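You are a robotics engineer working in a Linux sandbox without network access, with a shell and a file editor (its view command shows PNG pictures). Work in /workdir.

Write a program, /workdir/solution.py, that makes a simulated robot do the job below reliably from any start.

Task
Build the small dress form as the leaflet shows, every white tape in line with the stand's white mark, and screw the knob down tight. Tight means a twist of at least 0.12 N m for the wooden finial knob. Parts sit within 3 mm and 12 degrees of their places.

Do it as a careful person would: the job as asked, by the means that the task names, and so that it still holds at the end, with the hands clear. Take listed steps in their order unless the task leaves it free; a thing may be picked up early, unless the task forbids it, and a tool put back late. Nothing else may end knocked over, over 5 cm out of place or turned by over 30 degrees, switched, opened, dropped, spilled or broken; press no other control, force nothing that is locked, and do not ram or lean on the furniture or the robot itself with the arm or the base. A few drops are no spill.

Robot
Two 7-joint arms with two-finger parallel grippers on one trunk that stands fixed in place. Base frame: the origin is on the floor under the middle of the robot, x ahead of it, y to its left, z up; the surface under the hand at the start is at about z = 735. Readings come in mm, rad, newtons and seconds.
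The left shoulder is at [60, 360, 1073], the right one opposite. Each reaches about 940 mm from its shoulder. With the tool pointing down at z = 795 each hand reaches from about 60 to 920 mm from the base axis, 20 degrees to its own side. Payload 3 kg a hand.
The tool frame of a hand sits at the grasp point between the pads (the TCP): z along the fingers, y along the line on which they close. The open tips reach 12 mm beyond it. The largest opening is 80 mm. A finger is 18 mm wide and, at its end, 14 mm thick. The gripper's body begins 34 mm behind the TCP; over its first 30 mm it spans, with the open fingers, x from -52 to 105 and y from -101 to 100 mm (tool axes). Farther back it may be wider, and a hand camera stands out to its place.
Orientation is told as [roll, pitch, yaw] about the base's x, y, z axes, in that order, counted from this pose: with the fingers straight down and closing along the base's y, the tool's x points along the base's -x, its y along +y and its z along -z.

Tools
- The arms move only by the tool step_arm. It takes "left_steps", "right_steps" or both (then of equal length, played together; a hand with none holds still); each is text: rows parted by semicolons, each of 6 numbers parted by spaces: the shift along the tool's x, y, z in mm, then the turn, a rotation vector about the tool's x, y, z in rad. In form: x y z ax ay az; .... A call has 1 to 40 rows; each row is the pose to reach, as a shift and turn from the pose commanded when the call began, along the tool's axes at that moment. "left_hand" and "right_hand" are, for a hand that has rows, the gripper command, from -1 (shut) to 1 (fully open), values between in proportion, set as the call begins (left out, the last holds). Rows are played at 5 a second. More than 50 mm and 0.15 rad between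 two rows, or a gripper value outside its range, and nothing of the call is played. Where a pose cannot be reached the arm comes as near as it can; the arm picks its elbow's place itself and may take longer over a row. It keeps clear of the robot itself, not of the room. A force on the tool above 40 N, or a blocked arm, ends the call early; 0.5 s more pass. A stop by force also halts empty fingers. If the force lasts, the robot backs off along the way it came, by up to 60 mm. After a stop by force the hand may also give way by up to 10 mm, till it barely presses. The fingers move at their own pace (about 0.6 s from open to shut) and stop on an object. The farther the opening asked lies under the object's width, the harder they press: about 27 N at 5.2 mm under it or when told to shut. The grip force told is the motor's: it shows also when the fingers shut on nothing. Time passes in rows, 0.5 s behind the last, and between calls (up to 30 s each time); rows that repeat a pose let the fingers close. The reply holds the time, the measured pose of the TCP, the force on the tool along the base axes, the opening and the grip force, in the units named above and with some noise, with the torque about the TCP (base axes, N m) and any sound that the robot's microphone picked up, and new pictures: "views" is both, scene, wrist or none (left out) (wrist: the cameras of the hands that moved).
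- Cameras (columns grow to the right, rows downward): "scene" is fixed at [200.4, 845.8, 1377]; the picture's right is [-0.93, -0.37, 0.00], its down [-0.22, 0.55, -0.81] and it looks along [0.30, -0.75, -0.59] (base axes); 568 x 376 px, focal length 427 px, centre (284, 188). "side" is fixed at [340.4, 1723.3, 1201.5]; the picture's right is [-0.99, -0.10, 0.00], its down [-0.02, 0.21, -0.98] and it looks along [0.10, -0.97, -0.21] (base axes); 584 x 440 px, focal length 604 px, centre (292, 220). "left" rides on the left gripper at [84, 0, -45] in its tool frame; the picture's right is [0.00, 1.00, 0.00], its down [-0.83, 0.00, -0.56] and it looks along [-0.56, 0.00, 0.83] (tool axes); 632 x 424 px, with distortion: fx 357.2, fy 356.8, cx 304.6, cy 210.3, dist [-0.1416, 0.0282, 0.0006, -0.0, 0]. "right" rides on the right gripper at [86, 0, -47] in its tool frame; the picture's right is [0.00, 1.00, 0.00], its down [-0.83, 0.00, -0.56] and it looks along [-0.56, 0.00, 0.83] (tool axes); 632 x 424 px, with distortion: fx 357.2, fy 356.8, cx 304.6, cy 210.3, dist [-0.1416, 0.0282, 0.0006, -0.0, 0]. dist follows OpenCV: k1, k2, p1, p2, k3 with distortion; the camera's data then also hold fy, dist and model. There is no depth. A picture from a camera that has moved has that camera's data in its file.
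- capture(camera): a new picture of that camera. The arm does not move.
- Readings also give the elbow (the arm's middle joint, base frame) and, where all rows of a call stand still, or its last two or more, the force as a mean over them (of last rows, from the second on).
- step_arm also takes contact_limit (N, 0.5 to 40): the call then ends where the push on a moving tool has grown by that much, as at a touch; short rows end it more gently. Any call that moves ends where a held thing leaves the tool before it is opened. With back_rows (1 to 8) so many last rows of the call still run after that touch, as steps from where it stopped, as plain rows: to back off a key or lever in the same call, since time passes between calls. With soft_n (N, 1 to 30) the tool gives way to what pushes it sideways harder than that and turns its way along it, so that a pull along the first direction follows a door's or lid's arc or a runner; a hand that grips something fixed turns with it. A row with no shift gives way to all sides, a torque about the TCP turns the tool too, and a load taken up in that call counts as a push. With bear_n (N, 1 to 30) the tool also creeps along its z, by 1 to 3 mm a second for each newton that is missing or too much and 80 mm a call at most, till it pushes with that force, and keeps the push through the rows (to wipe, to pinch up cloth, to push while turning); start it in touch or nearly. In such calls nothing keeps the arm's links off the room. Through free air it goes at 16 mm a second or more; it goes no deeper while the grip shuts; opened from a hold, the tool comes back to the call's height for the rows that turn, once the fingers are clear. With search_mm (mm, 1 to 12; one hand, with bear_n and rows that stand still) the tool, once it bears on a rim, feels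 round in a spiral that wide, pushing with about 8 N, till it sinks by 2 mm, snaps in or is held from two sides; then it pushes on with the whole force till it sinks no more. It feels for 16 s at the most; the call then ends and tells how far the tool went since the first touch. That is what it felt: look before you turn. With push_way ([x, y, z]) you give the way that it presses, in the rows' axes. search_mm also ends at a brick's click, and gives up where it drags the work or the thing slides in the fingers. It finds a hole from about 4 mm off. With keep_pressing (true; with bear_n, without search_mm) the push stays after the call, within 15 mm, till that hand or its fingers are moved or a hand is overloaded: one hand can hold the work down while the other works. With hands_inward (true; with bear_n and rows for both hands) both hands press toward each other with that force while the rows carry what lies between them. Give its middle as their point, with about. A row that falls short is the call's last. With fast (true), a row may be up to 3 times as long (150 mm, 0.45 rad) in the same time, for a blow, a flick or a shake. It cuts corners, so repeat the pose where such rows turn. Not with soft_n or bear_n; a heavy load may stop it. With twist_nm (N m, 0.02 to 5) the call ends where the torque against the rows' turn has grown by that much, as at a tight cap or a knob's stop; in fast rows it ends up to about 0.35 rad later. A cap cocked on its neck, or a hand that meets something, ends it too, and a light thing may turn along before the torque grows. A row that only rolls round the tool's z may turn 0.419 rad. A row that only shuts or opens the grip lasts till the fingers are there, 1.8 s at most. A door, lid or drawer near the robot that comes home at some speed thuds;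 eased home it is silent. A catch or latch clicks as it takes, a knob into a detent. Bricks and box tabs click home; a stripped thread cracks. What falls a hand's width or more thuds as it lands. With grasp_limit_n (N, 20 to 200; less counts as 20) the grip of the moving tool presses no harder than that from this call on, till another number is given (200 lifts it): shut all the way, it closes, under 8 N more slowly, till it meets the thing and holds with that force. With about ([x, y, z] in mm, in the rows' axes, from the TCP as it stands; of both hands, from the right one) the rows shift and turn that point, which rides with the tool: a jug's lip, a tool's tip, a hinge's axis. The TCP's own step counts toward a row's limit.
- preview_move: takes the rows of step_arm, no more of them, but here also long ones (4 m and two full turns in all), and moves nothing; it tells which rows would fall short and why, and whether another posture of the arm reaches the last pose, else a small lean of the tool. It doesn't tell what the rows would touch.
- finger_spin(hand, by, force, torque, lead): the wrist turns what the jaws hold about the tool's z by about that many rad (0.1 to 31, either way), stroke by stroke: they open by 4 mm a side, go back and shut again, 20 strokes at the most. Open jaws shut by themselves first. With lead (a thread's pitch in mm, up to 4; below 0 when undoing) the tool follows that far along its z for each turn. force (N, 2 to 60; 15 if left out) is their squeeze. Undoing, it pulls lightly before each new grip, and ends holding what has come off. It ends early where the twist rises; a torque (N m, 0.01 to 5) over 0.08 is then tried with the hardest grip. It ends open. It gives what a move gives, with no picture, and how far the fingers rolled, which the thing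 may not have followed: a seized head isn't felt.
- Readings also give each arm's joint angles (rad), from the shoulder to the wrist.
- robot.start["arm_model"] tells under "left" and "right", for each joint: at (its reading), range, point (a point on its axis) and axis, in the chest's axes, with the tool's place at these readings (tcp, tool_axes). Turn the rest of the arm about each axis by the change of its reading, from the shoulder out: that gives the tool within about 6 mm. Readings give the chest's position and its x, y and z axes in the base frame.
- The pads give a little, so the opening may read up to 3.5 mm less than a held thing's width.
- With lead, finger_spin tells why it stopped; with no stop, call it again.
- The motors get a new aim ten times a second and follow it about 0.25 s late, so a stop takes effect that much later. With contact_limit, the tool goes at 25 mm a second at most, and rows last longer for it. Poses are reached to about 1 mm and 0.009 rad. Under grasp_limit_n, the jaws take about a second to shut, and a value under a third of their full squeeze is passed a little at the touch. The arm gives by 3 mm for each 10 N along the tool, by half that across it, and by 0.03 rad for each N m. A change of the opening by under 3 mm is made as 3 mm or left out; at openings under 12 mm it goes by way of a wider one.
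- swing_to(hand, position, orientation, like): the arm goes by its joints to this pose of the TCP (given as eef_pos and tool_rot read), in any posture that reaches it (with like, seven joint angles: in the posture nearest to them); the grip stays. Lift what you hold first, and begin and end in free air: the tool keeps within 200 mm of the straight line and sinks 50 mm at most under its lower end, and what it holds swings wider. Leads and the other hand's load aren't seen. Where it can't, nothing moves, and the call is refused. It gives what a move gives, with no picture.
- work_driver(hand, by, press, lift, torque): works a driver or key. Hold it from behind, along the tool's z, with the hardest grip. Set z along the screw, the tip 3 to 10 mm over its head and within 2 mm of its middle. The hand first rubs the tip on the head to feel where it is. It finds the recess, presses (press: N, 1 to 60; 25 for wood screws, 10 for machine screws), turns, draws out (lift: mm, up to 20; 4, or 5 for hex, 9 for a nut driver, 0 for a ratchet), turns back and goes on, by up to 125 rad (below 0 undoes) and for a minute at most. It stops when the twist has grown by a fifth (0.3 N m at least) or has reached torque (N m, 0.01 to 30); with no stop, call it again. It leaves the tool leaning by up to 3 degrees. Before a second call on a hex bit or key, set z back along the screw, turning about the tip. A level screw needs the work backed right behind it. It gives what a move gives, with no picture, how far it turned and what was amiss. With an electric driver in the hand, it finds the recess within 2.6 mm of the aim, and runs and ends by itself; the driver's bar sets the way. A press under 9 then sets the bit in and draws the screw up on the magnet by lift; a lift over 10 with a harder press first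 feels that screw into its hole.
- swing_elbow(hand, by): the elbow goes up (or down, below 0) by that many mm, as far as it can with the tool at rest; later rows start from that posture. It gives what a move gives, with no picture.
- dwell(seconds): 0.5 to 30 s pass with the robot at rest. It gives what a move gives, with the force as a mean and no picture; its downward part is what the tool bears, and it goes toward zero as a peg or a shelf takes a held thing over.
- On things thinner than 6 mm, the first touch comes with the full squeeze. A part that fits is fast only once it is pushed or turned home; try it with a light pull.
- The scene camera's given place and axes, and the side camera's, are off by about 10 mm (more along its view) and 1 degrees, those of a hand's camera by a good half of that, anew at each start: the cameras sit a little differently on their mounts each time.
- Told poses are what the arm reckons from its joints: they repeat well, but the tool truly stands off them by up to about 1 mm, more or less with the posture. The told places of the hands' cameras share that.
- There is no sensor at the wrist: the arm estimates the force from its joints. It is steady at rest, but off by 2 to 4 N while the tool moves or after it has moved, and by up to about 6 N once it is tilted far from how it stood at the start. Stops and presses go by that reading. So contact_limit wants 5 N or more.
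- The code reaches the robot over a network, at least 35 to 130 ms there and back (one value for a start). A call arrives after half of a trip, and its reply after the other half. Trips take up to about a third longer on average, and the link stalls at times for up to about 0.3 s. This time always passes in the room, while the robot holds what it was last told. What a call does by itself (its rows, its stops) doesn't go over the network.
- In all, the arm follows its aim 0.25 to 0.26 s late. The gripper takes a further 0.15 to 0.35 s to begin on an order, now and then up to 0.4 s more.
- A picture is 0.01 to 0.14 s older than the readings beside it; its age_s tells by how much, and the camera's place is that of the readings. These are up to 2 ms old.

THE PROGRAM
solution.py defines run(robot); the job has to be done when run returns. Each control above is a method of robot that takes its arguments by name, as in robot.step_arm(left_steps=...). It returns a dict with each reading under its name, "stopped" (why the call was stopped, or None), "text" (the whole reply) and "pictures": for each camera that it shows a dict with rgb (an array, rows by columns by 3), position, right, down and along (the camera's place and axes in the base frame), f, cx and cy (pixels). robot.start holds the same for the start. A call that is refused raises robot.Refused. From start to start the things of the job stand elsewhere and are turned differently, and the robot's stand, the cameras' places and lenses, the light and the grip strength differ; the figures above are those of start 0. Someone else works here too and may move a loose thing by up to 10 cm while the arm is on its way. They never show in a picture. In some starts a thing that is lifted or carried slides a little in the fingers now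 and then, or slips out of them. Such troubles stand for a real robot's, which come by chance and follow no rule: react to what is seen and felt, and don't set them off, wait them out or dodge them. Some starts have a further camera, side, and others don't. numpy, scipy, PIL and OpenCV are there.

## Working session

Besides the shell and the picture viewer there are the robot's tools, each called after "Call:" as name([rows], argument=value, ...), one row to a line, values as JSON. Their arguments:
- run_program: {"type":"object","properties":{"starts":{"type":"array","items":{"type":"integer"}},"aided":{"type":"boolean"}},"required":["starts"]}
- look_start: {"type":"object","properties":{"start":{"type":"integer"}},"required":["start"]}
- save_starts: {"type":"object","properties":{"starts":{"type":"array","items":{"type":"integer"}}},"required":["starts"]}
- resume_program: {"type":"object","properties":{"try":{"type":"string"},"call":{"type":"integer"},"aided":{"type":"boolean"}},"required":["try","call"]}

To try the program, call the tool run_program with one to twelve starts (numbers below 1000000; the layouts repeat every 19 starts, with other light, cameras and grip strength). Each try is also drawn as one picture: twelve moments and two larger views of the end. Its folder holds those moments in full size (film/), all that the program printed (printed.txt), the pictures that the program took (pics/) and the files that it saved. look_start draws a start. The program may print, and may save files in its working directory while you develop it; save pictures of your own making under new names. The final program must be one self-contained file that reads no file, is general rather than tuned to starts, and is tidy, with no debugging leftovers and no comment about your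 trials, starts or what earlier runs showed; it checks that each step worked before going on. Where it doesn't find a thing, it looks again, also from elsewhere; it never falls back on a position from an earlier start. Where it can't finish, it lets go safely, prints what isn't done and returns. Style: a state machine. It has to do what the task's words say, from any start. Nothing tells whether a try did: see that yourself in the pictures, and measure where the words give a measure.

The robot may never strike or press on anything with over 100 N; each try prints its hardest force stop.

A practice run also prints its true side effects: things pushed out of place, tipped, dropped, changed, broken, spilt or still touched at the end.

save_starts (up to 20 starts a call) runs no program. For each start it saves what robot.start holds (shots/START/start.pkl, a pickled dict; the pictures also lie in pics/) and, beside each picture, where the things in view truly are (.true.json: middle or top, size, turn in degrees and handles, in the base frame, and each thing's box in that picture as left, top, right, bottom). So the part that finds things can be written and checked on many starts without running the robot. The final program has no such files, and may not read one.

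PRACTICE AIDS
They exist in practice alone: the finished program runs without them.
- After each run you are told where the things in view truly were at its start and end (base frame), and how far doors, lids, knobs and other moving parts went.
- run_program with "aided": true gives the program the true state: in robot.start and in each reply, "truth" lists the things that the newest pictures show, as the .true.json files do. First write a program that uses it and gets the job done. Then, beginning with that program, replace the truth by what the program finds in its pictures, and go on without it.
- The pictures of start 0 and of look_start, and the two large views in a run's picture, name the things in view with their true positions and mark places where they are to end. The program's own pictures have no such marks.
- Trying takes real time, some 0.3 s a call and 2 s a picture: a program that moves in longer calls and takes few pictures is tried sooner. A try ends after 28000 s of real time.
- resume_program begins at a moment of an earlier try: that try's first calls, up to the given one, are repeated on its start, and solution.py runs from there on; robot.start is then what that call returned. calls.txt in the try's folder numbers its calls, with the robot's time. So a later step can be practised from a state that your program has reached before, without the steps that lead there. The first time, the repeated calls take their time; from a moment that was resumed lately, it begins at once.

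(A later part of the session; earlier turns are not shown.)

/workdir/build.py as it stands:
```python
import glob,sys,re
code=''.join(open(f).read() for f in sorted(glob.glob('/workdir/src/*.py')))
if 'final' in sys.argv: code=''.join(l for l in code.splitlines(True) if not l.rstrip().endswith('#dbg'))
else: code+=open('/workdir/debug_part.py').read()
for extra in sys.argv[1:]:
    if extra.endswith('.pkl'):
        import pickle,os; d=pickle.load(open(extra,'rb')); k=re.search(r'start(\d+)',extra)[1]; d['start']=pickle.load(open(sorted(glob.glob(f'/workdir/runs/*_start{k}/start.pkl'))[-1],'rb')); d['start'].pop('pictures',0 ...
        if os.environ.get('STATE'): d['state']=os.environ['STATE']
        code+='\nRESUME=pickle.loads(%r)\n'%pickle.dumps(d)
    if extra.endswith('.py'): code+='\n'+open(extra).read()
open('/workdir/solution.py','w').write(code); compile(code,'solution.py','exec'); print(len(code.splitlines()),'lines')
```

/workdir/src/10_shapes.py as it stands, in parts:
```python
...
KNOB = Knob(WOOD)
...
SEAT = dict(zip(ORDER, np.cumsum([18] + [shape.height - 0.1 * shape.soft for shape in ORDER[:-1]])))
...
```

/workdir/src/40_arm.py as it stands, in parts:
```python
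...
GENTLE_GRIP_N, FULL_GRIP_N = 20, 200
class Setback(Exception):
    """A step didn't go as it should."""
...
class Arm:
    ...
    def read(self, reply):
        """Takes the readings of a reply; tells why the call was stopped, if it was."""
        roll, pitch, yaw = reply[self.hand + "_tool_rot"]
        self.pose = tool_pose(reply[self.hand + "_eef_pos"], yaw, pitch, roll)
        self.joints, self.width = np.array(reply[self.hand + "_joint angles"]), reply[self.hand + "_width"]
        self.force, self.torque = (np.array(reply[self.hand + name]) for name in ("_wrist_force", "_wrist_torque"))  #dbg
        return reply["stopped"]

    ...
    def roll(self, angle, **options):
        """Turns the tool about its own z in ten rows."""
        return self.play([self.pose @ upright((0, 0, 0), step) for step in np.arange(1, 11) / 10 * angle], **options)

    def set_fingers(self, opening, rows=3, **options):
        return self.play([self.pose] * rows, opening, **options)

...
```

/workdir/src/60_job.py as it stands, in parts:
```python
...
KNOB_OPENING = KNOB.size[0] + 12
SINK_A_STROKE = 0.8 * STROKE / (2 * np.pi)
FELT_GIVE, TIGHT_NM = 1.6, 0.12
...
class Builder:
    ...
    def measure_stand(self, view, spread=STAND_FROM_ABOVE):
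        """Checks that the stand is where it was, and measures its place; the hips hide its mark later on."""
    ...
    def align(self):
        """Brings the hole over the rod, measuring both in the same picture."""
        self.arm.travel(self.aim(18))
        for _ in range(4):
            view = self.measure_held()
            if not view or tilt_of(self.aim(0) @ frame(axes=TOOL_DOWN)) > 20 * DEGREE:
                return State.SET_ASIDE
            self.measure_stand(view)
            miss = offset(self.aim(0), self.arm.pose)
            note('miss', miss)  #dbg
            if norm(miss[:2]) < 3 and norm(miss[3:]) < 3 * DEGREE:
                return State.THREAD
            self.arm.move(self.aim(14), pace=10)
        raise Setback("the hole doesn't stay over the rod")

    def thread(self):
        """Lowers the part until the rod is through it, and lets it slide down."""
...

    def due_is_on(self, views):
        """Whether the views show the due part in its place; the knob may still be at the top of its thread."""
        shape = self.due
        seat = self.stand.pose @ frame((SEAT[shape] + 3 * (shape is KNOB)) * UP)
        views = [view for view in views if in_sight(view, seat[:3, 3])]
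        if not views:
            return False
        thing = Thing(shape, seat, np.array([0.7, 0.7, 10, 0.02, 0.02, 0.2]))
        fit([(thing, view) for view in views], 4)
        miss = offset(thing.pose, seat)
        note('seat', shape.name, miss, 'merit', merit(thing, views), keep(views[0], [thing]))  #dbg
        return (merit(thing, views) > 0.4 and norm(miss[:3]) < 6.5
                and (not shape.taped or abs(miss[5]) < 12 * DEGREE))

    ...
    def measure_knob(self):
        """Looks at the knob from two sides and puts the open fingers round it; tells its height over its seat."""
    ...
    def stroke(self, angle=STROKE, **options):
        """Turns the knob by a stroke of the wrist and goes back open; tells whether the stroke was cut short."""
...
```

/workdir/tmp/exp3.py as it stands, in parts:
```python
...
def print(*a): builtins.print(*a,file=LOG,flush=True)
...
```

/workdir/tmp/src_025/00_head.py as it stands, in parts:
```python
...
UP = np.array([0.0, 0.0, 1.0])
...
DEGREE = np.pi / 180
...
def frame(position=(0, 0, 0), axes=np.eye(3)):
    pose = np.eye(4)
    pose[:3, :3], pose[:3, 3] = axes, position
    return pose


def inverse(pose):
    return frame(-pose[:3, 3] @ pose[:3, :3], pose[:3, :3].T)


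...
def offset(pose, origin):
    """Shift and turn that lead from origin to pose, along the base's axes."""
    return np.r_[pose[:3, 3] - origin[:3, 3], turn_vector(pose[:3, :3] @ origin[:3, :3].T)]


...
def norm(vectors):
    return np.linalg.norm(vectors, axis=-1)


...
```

```bash
cd /workdir && grep -n -A3 "^47[3-9] \|^48[0-7] " runs/037_start116/texts.txt | cut -c1-330 | head -80; grep -E "knob|gap" runs/037_start116/log.txt | tail -8 | cut -c1-200
```

```text
7948:473 step_arm {'right_steps': '4 rows, last  0.00000 0.00000 0.00000 0.00000 0.00000 0.00000', 'grasp_limit_n': 200, 'right_hand': -1.0} 
7949- time: 886.5
7950-left_eef_pos: [514.4, -59.8, 868.0]
7951-left_tool_rot: [0.04, 1.55, -3.103]
--
7971:474 step_arm {'right_steps': '10 rows, last  0.00000 0.00000 0.00000 -0.00000 -0.00000 2.61799'} 
7972- time: 889.0
7973-left_eef_pos: [514.3, -59.6, 868.1]
7974-left_tool_rot: [0.056, 1.552, -3.091]
--
7992:475 step_arm {'right_steps': '4 rows, last  0.00000 0.00000 0.00000 0.00000 0.00000 0.00000', 'right_hand': -0.030000000000000027} 
7993- time: 890.6
7994-left_eef_pos: [514.4, -59.7, 867.8]
7995-left_tool_rot: [0.0, 1.552, 3.139]
--
8015:476 step_arm {'right_steps': '10 rows, last  0.00000 0.00000 0.00000 -0.00000 -0.00000 -2.62299'} 
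8016- time: 893.2
8017-left_eef_pos: [514.4, -59.7, 867.8]
8018-left_tool_rot: [0.0, 1.552, 3.138]
--
8036:477 step_arm {'right_steps': '4 rows, last  0.00000 0.00000 0.00000 0.00000 0.00000 0.00000', 'grasp_limit_n': 200, 'right_hand': -1.0} 
8037- time: 894.9
8038-left_eef_pos: [514.4, -59.7, 868.1]
8039-left_tool_rot: [0.023, 1.552, -3.121]
--
8059:478 step_arm {'right_steps': '10 rows, last  0.00000 0.00000 0.00000 0.00000 0.00000 2.61799'} 
8060- time: 897.5
8061-left_eef_pos: [514.3, -59.8, 867.9]
8062-left_tool_rot: [0.033, 1.55, -3.115]
--
8080:479 step_arm {'right_steps': '4 rows, last  0.00000 0.00000 0.00000 0.00000 0.00000 0.00000', 'right_hand': -0.030000000000000027} 
8081- time: 899.2
8082-left_eef_pos: [514.4, -59.8, 867.8]
8083-left_tool_rot: [0.026, 1.55, -3.119]
--
8103:480 step_arm {'right_steps': '10 rows, last  0.00000 0.00000 0.00000 0.00000 0.00000 -2.61600'} 
8104- time: 901.8
8105-left_eef_pos: [514.4, -59.8, 867.8]
8106-left_tool_rot: [0.026, 1.55, -3.119]
--
8124:481 step_arm {'right_steps': '4 rows, last  0.00000 0.00000 0.00000 0.00000 0.00000 0.00000', 'grasp_limit_n': 200, 'right_hand': -1.0} 
8125- time: 903.5
8126-left_eef_pos: [514.4, -59.3, 868.4]
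8127-left_tool_rot: [0.075, 1.551, -3.07]
--
8147:482 step_arm {'right_steps': '10 rows, last  0.00000 0.00000 0.00000 -0.00000 0.00000 0.52360', 'twist_nm': 0.204} 
8148- time: 904.9
8149-left_eef_pos: [514.4, -59.4, 868.2]
8150-left_tool_rot: [0.03, 1.552, -3.114]
--
8169:483 step_arm {'right_steps': '4 rows, last  0.00000 0.00000 0.00000 0.00000 0.00000 0.00000', 'right_hand': -0.030000000000000027} 
8170- time: 906.5
8171-left_eef_pos: [514.4, -59.5, 868.0]
8172-left_tool_rot: [0.009, 1.552, -3.137]
--
8192:484 step_arm {'right_steps': '10 rows, last  0.00000 0.00000 0.00000 0.00000 0.00000 -0.14900'} 
8193- time: 909.0
8194-left_eef_pos: [514.4, -59.4, 868.0]
8195-left_tool_rot: [0.01, 1.552, -3.137]
--
8213:485 step_arm {'right_steps': '4 rows, last  0.00000 0.00000 0.00000 0.00000 0.00000 0.00000', 'grasp_limit_n': 200, 'right_hand': -1.0} 
8214- time: 910.8
8215-left_eef_pos: [514.4, -59.4, 868.0]
8216-left_tool_rot: [0.025, 1.552, -3.124]
--
8236:486 step_arm {'right_steps': '10 rows, last  0.00000 0.00000 0.00000 0.00000 0.00000 0.52360', 'twist_nm': 0.204} 
8237- time: 912.1
8238-left_eef_pos: [514.4, -59.4, 868.0]
8239-left_tool_rot: [0.013, 1.551, -3.135]
--
8258:487 step_arm {'right_steps': '4 rows, last  0.00000 0.00000 0.00000 0.00000 0.00000 0.00000', 'right_hand': -0.030000000000000027} 
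8259- time: 913.7
8260-left_eef_pos: [514.4, -59.4, 868.0]
8261-left_tool_rot: [0.014, 1.552, -3.135]
358  655  782 seen knob [564.0 -304.6 756.5] yaw -0 tilt 0 s0.98 ERR [-0.0 0.4 0.5]  T0 merit 0.98 k358_knob.jpg
361  658  785 between 0.95 [-0.2 0.1 -0.4 -0.0 -0.1 0.0] k361_knob.jpg
366  667  795 held knob [519.3 -58.6 1030.5] yaw 80 tilt 0 s0.92 ERR [-0.7 1.4 0.5]  T0 slid [-1.0 0.7 -0.6 0.3 0.3 0.0] 26.00 k366_knob.jpg
369  670  801 still knob [518.7 -59.2 1008.3] yaw 80 tilt 0 s0.93 ERR [-0.3 0.8 0.3]  T0 [0.1 -0.2 0.0 0.4 0.0 -0.0] depth 4.24 k369_knob.jpg
373  676  807 seat knob [-0.5 0.2 2.2 0.1 -0.3 0.0] merit 0.99 k373_knob.jpg
386  700  854 knob knob [518.2 -59.1 1008.5] yaw -90 tilt 0 s0.84 ERR [-0.8 -0.1 0.5]  T0 merit 0.84 gap 5.93 k386_knob.jpg
443  823 1328 knob knob [518.6 -58.7 1004.2] yaw -90 tilt 0 s0.78 ERR [-1.4 0.3 0.2]  T0 merit 0.78 gap 1.61 k443_knob.jpg
498  936 1657 seat knob [0.1 -0.1 -2.9 0.1 0.1 -0.0] merit 0.99 k498_knob.jpg
```

```bash
cd /workdir && sed -n 8059,8079p runs/037_start116/texts.txt | cut -c1-250; sed -n 8147,8168p runs/037_start116/texts.txt | cut -c1-350; for r in runs/037_* runs/034_*; do echo -n "$r: "; grep "stroke" $r/log.txt | tail -11 | awk '{printf "%s%s ", ($5=="True"?"*":""), $6}'; grep -h "gap" $r/log.txt | sed -E 's/.*(gap [0-9.-]+).*/\1/' | tr '\n' ' '; echo; done
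```

```text
478 step_arm {'right_steps': '10 rows, last  0.00000 0.00000 0.00000 0.00000 0.00000 2.61799'} 
 time: 897.5
left_eef_pos: [514.3, -59.8, 867.9]
left_tool_rot: [0.033, 1.55, -3.115]
left_wrist_force: [-2.5, 0.5, 4.5]
left_wrist_torque: [-0.03, 0.59, -0.19]
left_width: 52.4
left_gripper_force: 22.9
left_joint angles: [1.031, 0.611, -0.03, 2.162, -2.1, 1.342, -0.307]
left_elbow: [189.9, 148.0, 1285.0]
right_eef_pos: [519.3, -59.0, 1007.3]
right_tool_rot: [0.0, -0.002, 0.126]
right_wrist_force: [0.0, -0.4, 3.0]
right_wrist_torque: [-0.16, -0.13, 0.06]
right_width: 26.0
right_gripper_force: 22.7
right_joint angles: [0.314, 0.077, 0.271, 2.15, -0.026, 0.915, 0.473]
right_elbow: [152.0, -307.0, 1382.1]
right joints allow a turn about the tool's z of: [1.571, -4.014]
chest position: [0.2, 0.1, 1073.2]
chest axes: [[1.0, 0.0, -0.0001], [0.0, 1.0, 0.0], [0.0001, 0.0, 1.0]]
482 step_arm {'right_steps': '10 rows, last  0.00000 0.00000 0.00000 -0.00000 0.00000 0.52360', 'twist_nm': 0.204} 
 time: 904.9
left_eef_pos: [514.4, -59.4, 868.2]
left_tool_rot: [0.03, 1.552, -3.114]
left_wrist_force: [-2.7, -0.2, 4.5]
left_wrist_torque: [0.02, 0.58, -0.01]
left_width: 52.1
left_gripper_force: 22.6
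left_joint angles: [1.031, 0.613, -0.028, 2.159, -2.094, 1.344, -0.309]
left_elbow: [190.1, 147.2, 1284.1]
right_eef_pos: [519.0, -58.9, 1008.1]
right_tool_rot: [0.0, 0.002, 2.593]
right_wrist_force: [1.3, 0.2, 0.0]
right_wrist_torque: [-0.05, 0.22, 0.01]
right_width: 26.0
right_gripper_force: 22.7
right_joint angles: [0.222, 0.079, 0.363, 2.149, -0.037, 0.92, -1.988]
right_elbow: [152.9, -309.0, 1382.0]
right joints allow a turn about the tool's z of: [4.014, -1.571]
chest position: [0.1, 0.1, 1073.2]
chest axes: [[1.0, 0.0, 0.0], [0.0, 1.0, 0.0], [0.0, 0.0, 1.0]]
stopped in row 4 (right hand): the torque grew by the amount asked; the commanded pose is now the measured one
runs/037_start115: 0.10 0.11 -0.01 0.00 0.19 0.17 0.40 0.39 0.42 *0.08 *0.09 gap 5.12 gap 1.92 
runs/037_start116: -0.01 0.05 0.01 0.14 0.21 0.13 0.15 0.33 0.06 *0.01 *-0.06 gap 5.93 gap 1.61 
runs/037_start117: 0.15 0.07 0.02 0.14 0.39 0.23 0.26 0.21 0.31 *0.06 *0.05 gap 5.63 gap 1.44 
runs/037_start118: 0.00 -0.03 0.07 -0.05 0.15 0.27 0.39 0.31 0.26 *0.23 *0.28 gap 5.30 gap 1.22 
runs/037_start119: 0.02 0.03 0.04 0.06 0.09 0.10 0.07 0.19 0.11 *0.09 *-0.06 gap 5.66 gap 1.57 
runs/037_start120: 0.18 0.05 0.21 0.08 -0.11 0.40 0.49 0.58 0.53 *0.08 *0.15 gap 5.28 gap 1.71 
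runs/037_start121: 0.26 0.20 0.17 0.14 0.19 0.29 0.31 0.27 0.37 *0.29 *0.12 gap 5.70 gap 1.39 
runs/037_start122: 0.03 0.13 0.11 0.03 0.03 0.18 0.19 0.06 0.40 *-0.09 *0.02 gap 5.19 gap 1.41 
runs/034_start100: -0.13 0.06 -0.16 -0.16 -0.01 -0.11 -0.13 -0.06 0.00 *-0.20 *-0.14 gap 6.41 gap 1.62 
runs/034_start1001: -0.10 -0.10 -0.04 -0.16 -0.03 -0.01 0.39 0.22 0.43 *-0.02 *-0.06 gap 5.15 gap 1.68 
runs/034_start101: 0.00 0.00 -0.01 0.03 0.10 0.16 0.12 0.18 -0.05 *0.01 *0.02 gap 5.64 gap 1.65 
runs/034_start102: 0.01 -0.05 0.02 0.04 0.09 0.13 0.09 -0.07 0.13 *-0.07 *0.05 gap 6.01 gap 1.74 
runs/034_start103: 0.06 0.02 0.19 0.11 0.13 0.36 0.43 0.52 0.20 *0.09 *0.08 gap 5.43 gap 1.94 
runs/034_start104: -0.08 -0.07 -0.12 -0.17 -0.20 -0.09 -0.03 0.09 -0.08 *-0.05 *-0.05 gap 4.62 gap 1.77 
runs/034_start105: 0.08 0.01 -0.04 0.04 0.29 0.32 0.39 0.44 0.37 *-0.04 *0.09 gap 5.07 gap 2.12 
runs/034_start106: -0.08 0.06 0.02 0.01 0.29 0.29 0.19 0.16 0.23 *-0.07 *-0.10 gap 5.78 gap 1.48 
```

```bash
cd /workdir && grep -E " (SCREW|TIGHTEN|RELEASE)" runs/037_start116/log.txt runs/034_start100/log.txt; ls tmp/x_*; cat > tmp/x_tight.py <<'EOF'
def experiment(b):
    arm=b.turner; last=[None]
    def yaw():
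        arm.robot.capture(camera='scene'); t=_D['truth']['wooden finial knob']; s=_D['truth']['iron dress form stand']
        y=t['yaw']-s['yaw']; d=None if last[0] is None else (last[0]-y+90)%360-90; last[0]=y
        return 'turned %s z %s stand %s'%(d,t['centre'][2],s['yaw'])
    gap=b.measure_knob(); print('gap %.2f strokes %d'%(gap,int((gap+FELT_GIVE)/SINK_A_STROKE)),yaw())
    for k in range(12):
        b.stroke(); y=yaw()
        start=arm.pose; arm.set_fingers(0,rows=4,grasp_limit_n=FULL_GRIP_N)
        st=arm.roll(30*DEGREE,twist_nm=1.7*TIGHT_NM); went=offset(inverse(start)@arm.pose,np.eye(4))[5]/DEGREE
        arm.set_fingers(KNOB_OPENING,rows=4); arm.roll(offset(inverse(arm.pose)@start,np.eye(4))[5])
        print(k+1,y,'| probe',bool(st),'%.0f'%went,yaw())
EOF
n=$(grep " TIGHTEN" runs/037_start116/log.txt | awk '{print $1}'); python build.py runs/037_start116/s$n.pkl tmp/x_tight.py; echo $n
```

```text
runs/037_start116/log.txt:382  695  837 SCREW
runs/037_start116/log.txt:439  813 1292 TIGHTEN
runs/037_start116/log.txt:488  916 1642 RELEASE
runs/034_start100/log.txt:320  540  767 SCREW
runs/034_start100/log.txt:381  674 1462 TIGHTEN
runs/034_start100/log.txt:430  780 2035 RELEASE
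tmp/x_drop.py
tmp/x_grip.py
tmp/x_knob.py
tmp/x_knob2.py
tmp/x_topple.py
tmp/x_waist.py
1925 lines
439
```

Call:
resume_program(try="037_start116", call=439, aided=true)

```text
start 116: the program ran to its end; ended at 1026 s after 126 calls; force stops 0; side effects: df green is still touched; picture: runs/038_start116/film.png
truly, at the start (base frame, mm): iron dress form stand middle [520.0, -60.0, 869.0], turned -90.0 degrees; turned column middle [403.0, -127.0, 761.0], turned 164.0 degrees; purple felt slice middle [479.0, -455.0, 751.0], turned 36.0 degrees; blue felt slice middle [537.0, 318.0, 751.0], turned -125.0 degrees; teal felt slice middle [382.0, -229.0, 751.0], turned 56.0 degrees; green felt slice middle [600.0, 122.0, 751.0], turned 40.0 degrees; yellow felt slice middle [376.0, -447.0, 751.0], turned 71.0 degrees; orange felt slice middle [336.0, 135.0, 751.0], turned 124.0 degrees; red felt slice middle [329.0, -21.0, 751.0], turned 9.0 degrees; pink felt slice middle [633.0, -182.0, 752.0], turned 161.0 degrees; cream felt neck middle [291.0, -369.0, 748.0], turned 133.0 degrees; brass neck cap middle [414.0, 23.0, 746.0], turned -88.0 degrees; wooden finial knob middle [519.0, -150.0, 756.0], turned 89.0 degrees; dress form leaflet middle [828.0, 154.0, 868.0], turned -88.0 degrees; dress form project board middle [475.0, -60.0, 738.0], turned -90.0 degrees
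truly, at the end (base frame, mm): iron dress form stand middle [519.0, -60.0, 869.0], turned -93.0 degrees; turned column middle [519.0, -59.0, 779.0], turned 177.0 degrees; purple felt slice middle [520.0, -59.0, 809.0], turned -96.0 degrees; blue felt slice middle [520.0, -60.0, 829.0], turned -95.0 degrees; teal felt slice middle [520.0, -59.0, 848.0], turned -95.0 degrees; green felt slice middle [518.0, -60.0, 868.0], turned -93.0 degrees; yellow felt slice middle [515.0, -59.0, 888.0], turned -92.0 degrees; orange felt slice middle [514.0, -59.0, 908.0], turned -93.0 degrees; red felt slice middle [514.0, -59.0, 928.0], turned -93.0 degrees; pink felt slice middle [518.0, -59.0, 949.0], turned -93.0 degrees; cream felt neck middle [519.0, -59.0, 968.0], turned 56.0 degrees; brass neck cap middle [519.0, -60.0, 981.0], turned -140.0 degrees; wooden finial knob middle [519.0, -60.0, 1002.0], turned 152.0 degrees; dress form project board middle [475.0, -60.0, 738.0], turned -90.0 degrees; winder project board middle [609.0, -60.0, 507.0], turned -90.0 degrees; dress form leaflet middle [828.0, 154.0, 868.0], turned -88.0 degrees
gap 1.31 strokes 8 turned None z 1004.0 stand -90.0
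1 turned 148.0 z 1003.0 stand -90.0 | probe True 8 turned 7.0 z 1003.0 stand -90.0
2 turned 149.0 z 1003.0 stand -90.0 | probe False 30 turned 30.0 z 1003.0 stand -90.0
3 turned 147.0 z 1003.0 stand -90.0 | probe False 30 turned 30.0 z 1003.0 stand -90.0
4 turned 58.0 z 1002.0 stand -91.0 | probe True 16 turned -1.0 z 1002.0 stand -91.0
5 turned 1.0 z 1002.0 stand -92.0 | probe False 30 turned 0.0 z 1002.0 stand -92.0
6 turned 0.0 z 1002.0 stand -92.0 | probe True 20 turned -1.0 z 1002.0 stand -92.0
7 turned 1.0 z 1002.0 stand -92.0 | probe True 4 turned -1.0 z 1002.0 stand -92.0
8 turned 1.0 z 1002.0 stand -93.0 | probe True 2 turned -2.0 z 1002.0 stand -93.0
9 turned 2.0 z 1002.0 stand -93.0 | probe True 23 turned -3.0 z 1002.0 stand -93.0
10 turned 3.0 z 1002.0 stand -93.0 | probe True 8 turned 0.0 z 1002.0 stand -93.0
11 turned 0.0 z 1002.0 stand -93.0 | probe True 1 turned -3.0 z 1002.0 stand -93.0
12 turned 3.0 z 1002.0 stand -93.0 | probe True 4 turned -1.0 z 1002.0 stand -93.0
```

```bash
cd /workdir && for r in runs/0{29,30,31,34,37}_*; do grep "seat knob" $r/log.txt | tail -1 | sed -E 's/.*seat knob \[([^ ]+) ([^ ]+) ([^ ]+) .*merit ([0-9.]+).*/\3/'; done | sort -n | tr '\n' ' '; echo; for r in runs/0{29,30,31,34,37}_*; do grep "seat knob" $r/log.txt | head -1 | sed -E 's/.*seat knob \[([^ ]+) ([^ ]+) ([^ ]+) .*merit ([0-9.]+).*/\3/'; done | sort -n | tr '\n' ' '; echo;  grep -h " gap " runs/0{29,30,31,34,37}_*/log.txt | sed -E 's/.*ERR \[[^ ]+ [^ ]+ ([^ ]+)\].*/\1/' | sort -n | uniq -c | awk '{printf "%s:%s ",$2,$1}'
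```

```text
-3.6 -3.6 -3.6 -3.6 -3.5 -3.4 -3.4 -3.4 -3.2 -3.0 -3.0 -2.9 -2.9 -2.9 -2.9 -2.8 -2.8 -2.8 -2.8 -2.8 -2.7 -2.7 -2.6 -2.6 -2.6 -2.5 -2.5 -2.5 -2.4 -2.4 -2.3 -2.3 -2.3 -2.3 -2.1 -2.1 -2.0 -1.5 
0.9 1.3 1.4 1.5 1.6 1.6 1.6 1.7 1.8 1.8 1.8 1.9 2.0 2.1 2.1 2.1 2.2 2.2 2.2 2.2 2.2 2.3 2.3 2.3 2.3 2.3 2.4 2.4 2.5 2.5 2.8 2.8 3.0 3.0 3.1 3.2 3.5 3.7 
-0.8:1 -0.7:4 -0.6:2 -0.5:3 -0.3:3 -0.2:7 -0.1:7 -0.0:1 0.0:4 0.1:1 0.2:7 0.3:11 0.4:5 0.5:3 0.6:2 0.7:3 0.8:4 0.9:2 1.0:2 1.1:1 1.2:2 1.5:1 
```

```bash
cd /workdir && python - <<'EOF'
p='src/60_job.py'; s=open(p).read()
s=s.replace('''    def due_is_on(self, views):
        """Whether the views show the due part in its place; the knob may still be at the top of its thread."""
        shape = self.due
        seat = self.stand.pose @ frame((SEAT[shape] + 3 * (shape is KNOB)) * UP)
''','''    def due_is_on(self, views, play=3.0):
        """Whether the views show the due part in its place; with play, the knob may be at the top of its thread."""
        shape = self.due
        seat = self.stand.pose @ frame((SEAT[shape] + play * (shape is KNOB)) * UP)
''')
s=s.replace("norm(miss[:3]) < 6.5\n","norm(miss[:3]) < 3.5 + play\n")
s=s.replace('''        self.measure_stand(view)
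        if not self.due_is_on([view]):
            raise Setback("it doesn't show in its place")
        print("The dress''','''        self.measure_stand(view)
        if not self.due_is_on([view], play=0.0):
            raise Setback("it doesn't show in its place")
        print("The dress''')
open(p,'w').write(s)
EOF
grep -n "play" src/60_job.py | head; python build.py tmp/x_topple.py
```

```text
362:    def due_is_on(self, views, play=3.0):
363:        """Whether the views show the due part in its place; with play, the knob may be at the top of its thread."""
365:        seat = self.stand.pose @ frame((SEAT[shape] + play * (shape is KNOB)) * UP)
373:        return (merit(thing, views) > 0.4 and norm(miss[:3]) < 3.5 + play
479:        if not self.due_is_on([view], play=0.0):
1938 lines
```

Call:
run_program(starts=[113,114,123,124], aided=true)

```text
start 113: the program ran to its end; ended at 806 s after 369 calls; force stops 0; side effects: none; picture: runs/039_start113/film.png
truly, at the start (base frame, mm): iron dress form stand middle [570.0, -60.0, 869.0], turned -90.0 degrees; turned column middle [478.0, 37.0, 761.0], turned 20.0 degrees; purple felt slice middle [436.0, -291.0, 751.0], turned -174.0 degrees; blue felt slice middle [505.0, 332.0, 751.0], turned -79.0 degrees; teal felt slice middle [452.0, -72.0, 751.0], turned 146.0 degrees; green felt slice middle [657.0, 277.0, 751.0], turned -10.0 degrees; yellow felt slice middle [476.0, -519.0, 749.0], turned 119.0 degrees; orange felt slice middle [551.0, 203.0, 751.0], turned -59.0 degrees; red felt slice middle [370.0, 261.0, 751.0], turned 51.0 degrees; pink felt slice middle [627.0, -376.0, 752.0], turned -157.0 degrees; cream felt neck middle [581.0, -506.0, 747.0], turned -23.0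 degrees; brass neck cap middle [550.0, 28.0, 746.0], turned -76.0 degrees; wooden finial knob middle [369.0, -50.0, 756.0], turned 71.0 degrees; dress form leaflet middle [864.0, 89.0, 868.0], turned -83.0 degrees; dress form project board middle [525.0, -60.0, 738.0], turned -90.0 degrees
truly, at the end (base frame, mm): iron dress form stand middle [570.0, -60.0, 869.0], turned -90.0 degrees; turned column middle [489.0, 77.0, 758.0], turned -77.0 degrees; purple felt slice middle [436.0, -291.0, 751.0], turned -173.0 degrees; blue felt slice middle [505.0, 332.0, 751.0], turned -79.0 degrees; teal felt slice middle [452.0, -72.0, 751.0], turned 146.0 degrees; green felt slice middle [657.0, 277.0, 751.0], turned -10.0 degrees; yellow felt slice middle [585.0, -260.0, 751.0], turned 170.0 degrees; orange felt slice middle [551.0, 203.0, 751.0], turned -59.0 degrees; red felt slice middle [370.0, 261.0, 751.0], turned 51.0 degrees; pink felt slice middle [627.0, -376.0, 752.0], turned -157.0 degrees; cream felt neck middle [581.0, -506.0, 747.0], turned -23.0 degrees; brass neck cap middle [435.0, 137.0, 746.0], turned -96.0 degrees; wooden finial knob middle [437.0, -410.0, 755.0], turned 51.0 degrees
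neck cap: it was set aside to be taken anew
| [('turned', 0), ('wooden', 0)] {'neck cap': 1}
yellow slice: it was set aside to be taken anew
neck: it isn't where it was
knob: it could only be set down aslant
knob: it isn't between the fingers
neck: it isn't where it was
knob: it isn't between the fingers
knob: it isn't where it was
knob: it isn't where it was
knob: it isn't between the fingers
knob: it isn't where it was
Not done, as it isn't where it was. Not in place: column, purple slice, blue slice, teal slice, green slice, yellow slice, orange slice, red slice, pink slice, neck, neck cap, knob

start 114: the program ran to its end; ended at 506 s after 243 calls; force stops 0; side effects: none; picture: runs/039_start114/film.png
truly, at the start (base frame, mm): iron dress form stand middle [506.0, 8.0, 869.0], turned 112.0 degrees; turned column middle [304.0, 66.0, 761.0], turned 7.0 degrees; purple felt slice middle [539.0, -356.0, 751.0], turned 49.0 degrees; blue felt slice middle [514.0, 455.0, 751.0], turned 132.0 degrees; teal felt slice middle [352.0, -81.0, 751.0], turned -143.0 degrees; green felt slice middle [566.0, 321.0, 751.0], turned 99.0 degrees; yellow felt slice middle [349.0, -325.0, 751.0], turned 66.0 degrees; orange felt slice middle [487.0, 231.0, 751.0], turned 9.0 degrees; red felt slice middle [361.0, 323.0, 751.0], turned -137.0 degrees; pink felt slice middle [626.0, -179.0, 752.0], turned -137.0 degrees; cream felt neck middle [504.0, 118.0, 749.0], turned -4.0 degrees; brass neck cap middle [487.0, 162.0, 746.0], turned -101.0 degrees; wooden finial knob middle [449.0, -110.0, 756.0], turned -5.0 degrees; dress form project board middle [482.0, 45.0, 738.0], turned -89.0 degrees; dress form leaflet middle [870.0, 186.0, 868.0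], turned -105.0 degrees
truly, at the end (base frame, mm): iron dress form stand middle [506.0, 8.0, 869.0], turned 112.0 degrees; turned column middle [403.0, 213.0, 761.0], turned -155.0 degrees; purple felt slice middle [539.0, -356.0, 751.0], turned 49.0 degrees; blue felt slice middle [514.0, 455.0, 751.0], turned 132.0 degrees; teal felt slice middle [352.0, -81.0, 751.0], turned -143.0 degrees; green felt slice middle [566.0, 321.0, 751.0], turned 99.0 degrees; yellow felt slice middle [349.0, -325.0, 751.0], turned 66.0 degrees; orange felt slice middle [487.0, 231.0, 751.0], turned 9.0 degrees; red felt slice middle [361.0, 323.0, 751.0], turned -137.0 degrees; pink felt slice middle [626.0, -179.0, 752.0], turned -137.0 degrees; cream felt neck middle [504.0, 118.0, 749.0], turned -4.0 degrees; brass neck cap middle [487.0, 162.0, 746.0], turned -101.0 degrees; wooden finial knob middle [490.0, -196.0, 756.0], turned -130.0 degrees
| [('turned', 0), ('wooden', 0)] {}
column: it was set aside to be taken anew
| [('turned', 180), ('wooden', 0)] {'column': 1}
knob: it was set aside to be taken anew
column: it was set aside to be taken anew
| [('turned', 0), ('wooden', 0)] {'knob': 1, 'column': 1}
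column: it isn't where it was
knob: it was set aside to be taken anew
| [('turned', 0), ('wooden', 0)] {'column': 1, 'knob': 1}

start 123: the program ran to its end; ended at 1544 s after 750 calls; force stops 0; side effects: none; picture: runs/039_start123/film.png
truly, at the start (base frame, mm): iron dress form stand middle [470.0, 40.0, 869.0], turned -90.0 degrees; turned column middle [304.0, -15.0, 761.0], turned -158.0 degrees; purple felt slice middle [475.0, -188.0, 751.0], turned 64.0 degrees; blue felt slice middle [472.0, 400.0, 751.0], turned -74.0 degrees; teal felt slice middle [337.0, -323.0, 751.0], turned -33.0 degrees; green felt slice middle [543.0, 172.0, 751.0], turned -125.0 degrees; yellow felt slice middle [282.0, -225.0, 751.0], turned -134.0 degrees; orange felt slice middle [306.0, 258.0, 751.0], turned 84.0 degrees; red felt slice middle [303.0, 406.0, 751.0], turned -21.0 degrees; pink felt slice middle [595.0, -173.0, 752.0], turned -33.0 degrees; cream felt neck middle [299.0, 56.0, 749.0], turned -134.0 degrees; brass neck cap middle [388.0, 204.0, 746.0], turned 77.0 degrees; wooden finial knob middle [283.0, 109.0, 756.0], turned 126.0 degrees; dress form leaflet middle [723.0, 137.0, 868.0], turned -90.0 degrees; dress form project board middle [425.0, 40.0, 738.0], turned -90.0 degrees
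truly, at the end (base frame, mm): iron dress form stand middle [470.0, 39.0, 869.0], turned -92.0 degrees; turned column middle [469.0, 39.0, 779.0], turned 123.0 degrees; purple felt slice middle [471.0, 39.0, 809.0], turned -90.0 degrees; blue felt slice middle [471.0, 39.0, 829.0], turned -91.0 degrees; teal felt slice middle [471.0, 39.0, 849.0], turned -91.0 degrees; green felt slice middle [469.0, 39.0, 869.0], turned -91.0 degrees; yellow felt slice middle [466.0, 39.0, 889.0], turned -93.0 degrees; orange felt slice middle [465.0, 39.0, 909.0], turned -92.0 degrees; red felt slice middle [465.0, 39.0, 929.0], turned -92.0 degrees; pink felt slice middle [469.0, 39.0, 950.0], turned -92.0 degrees; cream felt neck middle [470.0, 39.0, 969.0], turned -145.0 degrees; brass neck cap middle [470.0, 39.0, 982.0], turned 24.0 degrees; wooden finial knob middle [470.0, 39.0, 1003.0], turned -27.0 degrees
teal slice: it was set aside to be taken anew
green slice: it was set aside to be taken anew
red slice: it was set aside to be taken anew
pink slice: it was set aside to be taken anew
| [('turned', 0), ('wooden', 0)] {'teal slice': 1, 'green slice': 1, 'red slice': 1, 'pink slice': 1}
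red slice: it was set aside to be taken anew
pink slice: it was set aside to be taken anew
knob: it was set aside to be taken anew
column: it could only be set down aslant
| [('turned', 180), ('wooden', 0)] {'red slice': 1, 'pink slice': 1, 'knob': 1, 'column': 1}
knob: it was set aside to be taken anew
column: it was set aside to be taken anew
| [('turned', 180), ('wooden', 0)] {'knob': 1, 'column': 1}
Traceback (most recent call last):
  File "solution.py", line 1365, in run
    state = getattr(self, state.name.lower())()
  File "solution.py", line 1934, in hook
    for shape in (KNOB,COLUMN): topple(b,shape)
                                ~~~~~~^^^^^^^^^
  File "solution.py", line 1922, in topple
    arm.travel(pose); arm.set_fingers(60,rows=8); b.held=None; arm.park()
    ~~~~~~~~~~^^^^^^
  File "solution.py", line 1057, in travel
    reply = self.robot.swing_to(hand=self.hand, position=above[:3, 3].tolist(),
  File "solution.py", line 1870, in call
    reply = getattr(self.robot, name)(**kw); _D['n'] += 1; self.take(reply)
Refused: it found no way there; nothing moved

column: it found no way there; nothing moved
column: on the stand
knob: it was set aside to be taken anew
purple slice: on the stand
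blue slice: it isn't where it was
blue slice: it was set aside to be taken anew
blue slice: on the stand
teal slice: on the stand
green slice: on the stand
yellow slice: on the stand
orange slice: on the stand
red slice: on the stand
pink slice: on the stand
neck: on the stand
neck cap: on the stand
knob: on the stand
knob: tight
The dress form is built.

start 124: the program ran to its end; ended at 527 s after 234 calls; force stops 0; side effects: none; picture: runs/039_start124/film.png
truly, at the start (base frame, mm): iron dress form stand middle [578.0, -181.0, 869.0], turned 167.0 degrees; turned column middle [415.0, -301.0, 761.0], turned 51.0 degrees; purple felt slice middle [536.0, -653.0, 751.0], turned 175.0 degrees; blue felt slice middle [411.0, -200.0, 751.0], turned -76.0 degrees; teal felt slice middle [488.0, -374.0, 751.0], turned -9.0 degrees; green felt slice middle [727.0, -172.0, 751.0], turned -113.0 degrees; yellow felt slice middle [423.0, -737.0, 751.0], turned 157.0 degrees; orange felt slice middle [622.0, 92.0, 751.0], turned 171.0 degrees; red felt slice middle [485.0, 111.0, 751.0], turned 119.0 degrees; pink felt slice middle [738.0, -547.0, 752.0], turned -148.0 degrees; cream felt neck middle [606.0, -750.0, 749.0], turned -126.0 degrees; brass neck cap middle [447.0, -90.0, 746.0], turned -49.0 degrees; wooden finial knob middle [486.0, -32.0, 756.0], turned -78.0 degrees; dress form project board middle [573.0, -315.0, 738.0], turned -90.0 degrees
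truly, at the end (base frame, mm): iron dress form stand middle [578.0, -181.0, 869.0], turned 167.0 degrees; turned column middle [1087.0, -840.0, 752.0], turned -31.0 degrees; purple felt slice middle [536.0, -653.0, 751.0], turned 175.0 degrees; blue felt slice middle [411.0, -200.0, 751.0], turned -76.0 degrees; teal felt slice middle [488.0, -374.0, 751.0], turned -9.0 degrees; green felt slice middle [693.0, -33.0, 751.0], turned -39.0 degrees; yellow felt slice middle [423.0, -737.0, 751.0], turned 157.0 degrees; orange felt slice middle [622.0, 92.0, 751.0], turned 171.0 degrees; red felt slice middle [485.0, 111.0, 751.0], turned 119.0 degrees; pink felt slice middle [739.0, -547.0, 752.0], turned -148.0 degrees; cream felt neck middle [606.0, -750.0, 749.0], turned -126.0 degrees; brass neck cap middle [447.0, -90.0, 746.0], turned -49.0 degrees; wooden finial knob middle [573.0, -493.0, 756.0], turned 46.0 degrees
green slice: it was set aside to be taken anew
| [('turned', 0), ('wooden', 0)] {'green slice': 1}
column: it isn't where it was
knob: it was set aside to be taken anew
| [('turned', 0), ('wooden', 0)] {'column': 1, 'knob': 1}
knob: it was set aside to be taken anew
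column: the right arm didn't get where it should: stopped (right hand): the held thing left the tool; the commanded pose is now the measured one
Not done, as the column is nowhere to be seen. Not in place: column, purple slice, blue slice, teal slice, green slice, yellow slice, orange slice, red slice, pink slice, neck, neck cap, knob
```

```bash
cd /workdir && grep -v "swing\|slice\|topple\|stand stand\|seat \|  column \|neck cap" runs/039_start113/log.txt | grep -v "^ *[0-9]* *[0-9]* *[0-9]* [A-Z_]*$" | cut -c1-170 | tail -48
```

```text
112  248  287   neck [500.3 -504.2 753.9] yaw -84 tilt 78 s0.00 ERR [-80.7 1.8 6.9]  T22
112  248  287   knob [520.3 -351.5 753.9] yaw -2 tilt 130 s0.00 ERR [0.3 0.5 -1.1]  T90
119  271  300 width 53.10 [1.0 1.3 1.3]
123  282  309    ! step_arm stopped in row 13 (right hand): the force on the tool changed by as much as was asked; the commanded pose now lies on the row's line, as far a
128  290  314 plan right neck False 38.00 [500.8 -509.6 755.1 0.0 -16.0 95.6]
131  294  317 seen neck [502.1 -506.8 753.9] yaw -84 tilt 78 s0.05 ERR [-78.9 -0.8 6.9]  T22 merit 0.02 k131_neck.jpg
153  328  350   neck [580.7 -505.3 746.4] yaw -83 tilt 24 s0.00 ERR [-0.3 0.7 -0.6]  T22
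153  328  350   knob [519.9 -351.6 754.2] yaw 11 tilt 129 s0.00 ERR [-0.1 0.4 -0.8]  T90
154  338  355 plan right knob False 38.80 [522.6 -351.1 752.0 0.0 -0.0 -169.5]
157  345  359 seen knob [518.7 -351.9 754.2] yaw 11 tilt 129 s0.47 ERR [-1.3 0.1 -0.8]  T90 merit 0.47 k157_knob.jpg
160  349  361 between 0.33 [-0.2 -0.0 -0.3 0.0 0.1 -0.0] k160_knob.jpg
161  353  364 width 26.10 [1.1 -0.9 1.5]
165  364  374    ! step_arm stopped in row 12 (right hand): the force on the tool changed by as much as was asked; the commanded pose now lies on the row's line, as far a
189  404  413   neck [581.3 -505.4 747.3] yaw -82 tilt 22 s0.00 ERR [0.3 0.6 0.3]  T22
189  404  413   knob [470.6 -441.3 758.5] yaw 84 tilt 56 s0.00 ERR [-0.4 2.7 3.5]  T70
190  417  419 plan right knob False 38.80 [470.9 -438.4 760.5 0.0 0.0 -95.9]
193  427  424 seen knob [470.8 -442.1 758.5] yaw 84 tilt 56 s0.57 ERR [-0.2 1.9 3.5]  T70 merit 0.57 k193_knob.jpg
196  430  426 between 0.20 [1.2 0.0 0.1 -0.0 -0.1 -0.0] k196_knob.jpg
218  469  465   neck [320.8 266.8 755.0] yaw 179 tilt 78 s0.00 ERR [-260.2 772.8 8.0]  T22
218  469  465   knob [470.8 -442.5 757.5] yaw 69 tilt 47 s0.00 ERR [-0.2 1.5 2.5]  T70
219  484  471 plan right neck False 38.00 [315.4 266.8 756.1 0.0 -16.0 -0.6]
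222  493  477 seen neck [323.4 263.9 755.0] yaw 179 tilt 78 s0.05 ERR [-257.6 769.9 8.0]  T22 merit 0.02 k222_neck.jpg
244  534  513   neck [580.8 -505.1 747.0] yaw -80 tilt 22 s0.00 ERR [-0.2 0.9 0.0]  T22
244  534  513   knob [470.3 -441.9 758.0] yaw 93 tilt 45 s0.00 ERR [-0.7 2.1 3.0]  T70
244  534  515 plan right knob False 38.80 [470.2 -439.5 760.4 -0.0 28.0 93.0]
247  551  524 seen knob [468.9 -440.3 757.9] yaw 93 tilt 45 s0.36 ERR [-2.1 3.7 2.9]  T70 merit 0.36 k247_knob.jpg
250  555  527 between 0.26 [0.5 -1.3 0.0 0.0 -0.1 -0.0] k250_knob.jpg
272  593  567   neck [581.1 -505.3 747.1] yaw -82 tilt 21 s0.00 ERR [0.1 0.7 0.1]  T22
272  593  567   knob [471.0 -440.9 759.0] yaw 81 tilt 55 s0.00 ERR [-0.0 3.1 4.0]  T70
273  607  577 plan right knob False 38.80 [471.5 -438.1 761.0 0.0 14.0 80.7]
276  613  581 seen knob [470.7 -441.9 759.0] yaw 81 tilt 55 s0.19 ERR [-0.3 2.1 4.0]  T70 merit 0.19 k276_knob.jpg
298  648  620   neck [581.3 -505.5 746.1] yaw -79 tilt 22 s0.00 ERR [0.3 0.5 -0.9]  T22
298  648  620   knob [471.0 -442.6 757.5] yaw 67 tilt 44 s0.00 ERR [-0.0 1.4 2.5]  T70
299  662  628 plan right knob False 38.80 [471.9 -440.3 760.0 -0.0 28.0 67.1]
302  668  631 seen knob [472.2 -440.5 757.5] yaw 67 tilt 44 s0.26 ERR [1.2 3.5 2.5]  T70 merit 0.26 k302_knob.jpg
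324  704  667   neck [580.6 -505.4 746.7] yaw -81 tilt 23 s0.00 ERR [-0.4 0.6 -0.3]  T22
324  704  667   knob [470.9 -441.5 758.6] yaw 67 tilt 50 s0.00 ERR [-0.1 2.5 3.6]  T70
325  717  674 plan right knob False 38.80 [471.9 -439.1 760.8 -0.0 40.0 67.2]
328  724  678 seen knob [471.9 -441.0 758.6] yaw 67 tilt 50 s0.33 ERR [0.9 3.0 3.6]  T70 merit 0.33 k328_knob.jpg
331  727  680 between 0.30 [-0.3 0.2 -0.1 0.0 0.0 -0.0] k331_knob.jpg
353  763  716   neck [580.9 -505.2 746.9] yaw -82 tilt 23 s0.00 ERR [-0.1 0.8 -0.1]  T22
353  763  716   knob [471.1 -441.2 758.9] yaw 65 tilt 49 s0.00 ERR [0.1 2.8 3.9]  T70
353  763  718 plan right knob False 38.80 [472.3 -438.9 761.2 -0.0 28.0 64.7]
356  782  726 seen knob [472.3 -441.4 758.9] yaw 65 tilt 49 s0.31 ERR [1.3 2.6 3.9]  T70 merit 0.31 k356_knob.jpg
359  786  729 between 0.32 [0.5 0.8 0.0 -0.0 -0.1 0.0] k359_knob.jpg
360  789  731 width 27.00 [0.8 -1.0 0.5]
364  799  739    ! step_arm stopped in row 12 (right hand): the force on the tool changed by as much as was asked; the commanded pose now lies on the row's line, as far a
367  802  742 seen knob [436.5 -415.1 756.5] yaw 80 tilt 0 s0.25 ERR [-0.5 -5.1 1.5]  T68 merit 0.25 k367_knob.jpg
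```

```bash
cd /workdir/runs/039_start113 && python -c "
import cv2,numpy as np
ims=[cv2.resize(cv2.imread(f),None,fx=.5,fy=.5,interpolation=cv2.INTER_AREA) for f in ['k193_knob.jpg','k196_knob.jpg','k276_knob.jpg','k131_neck.jpg']]
cv2.imwrite('/workdir/tmp/o2.png',np.vstack([np.hstack(ims[:2]),np.hstack(ims[2:])]))"
```

```text
(no output)
```

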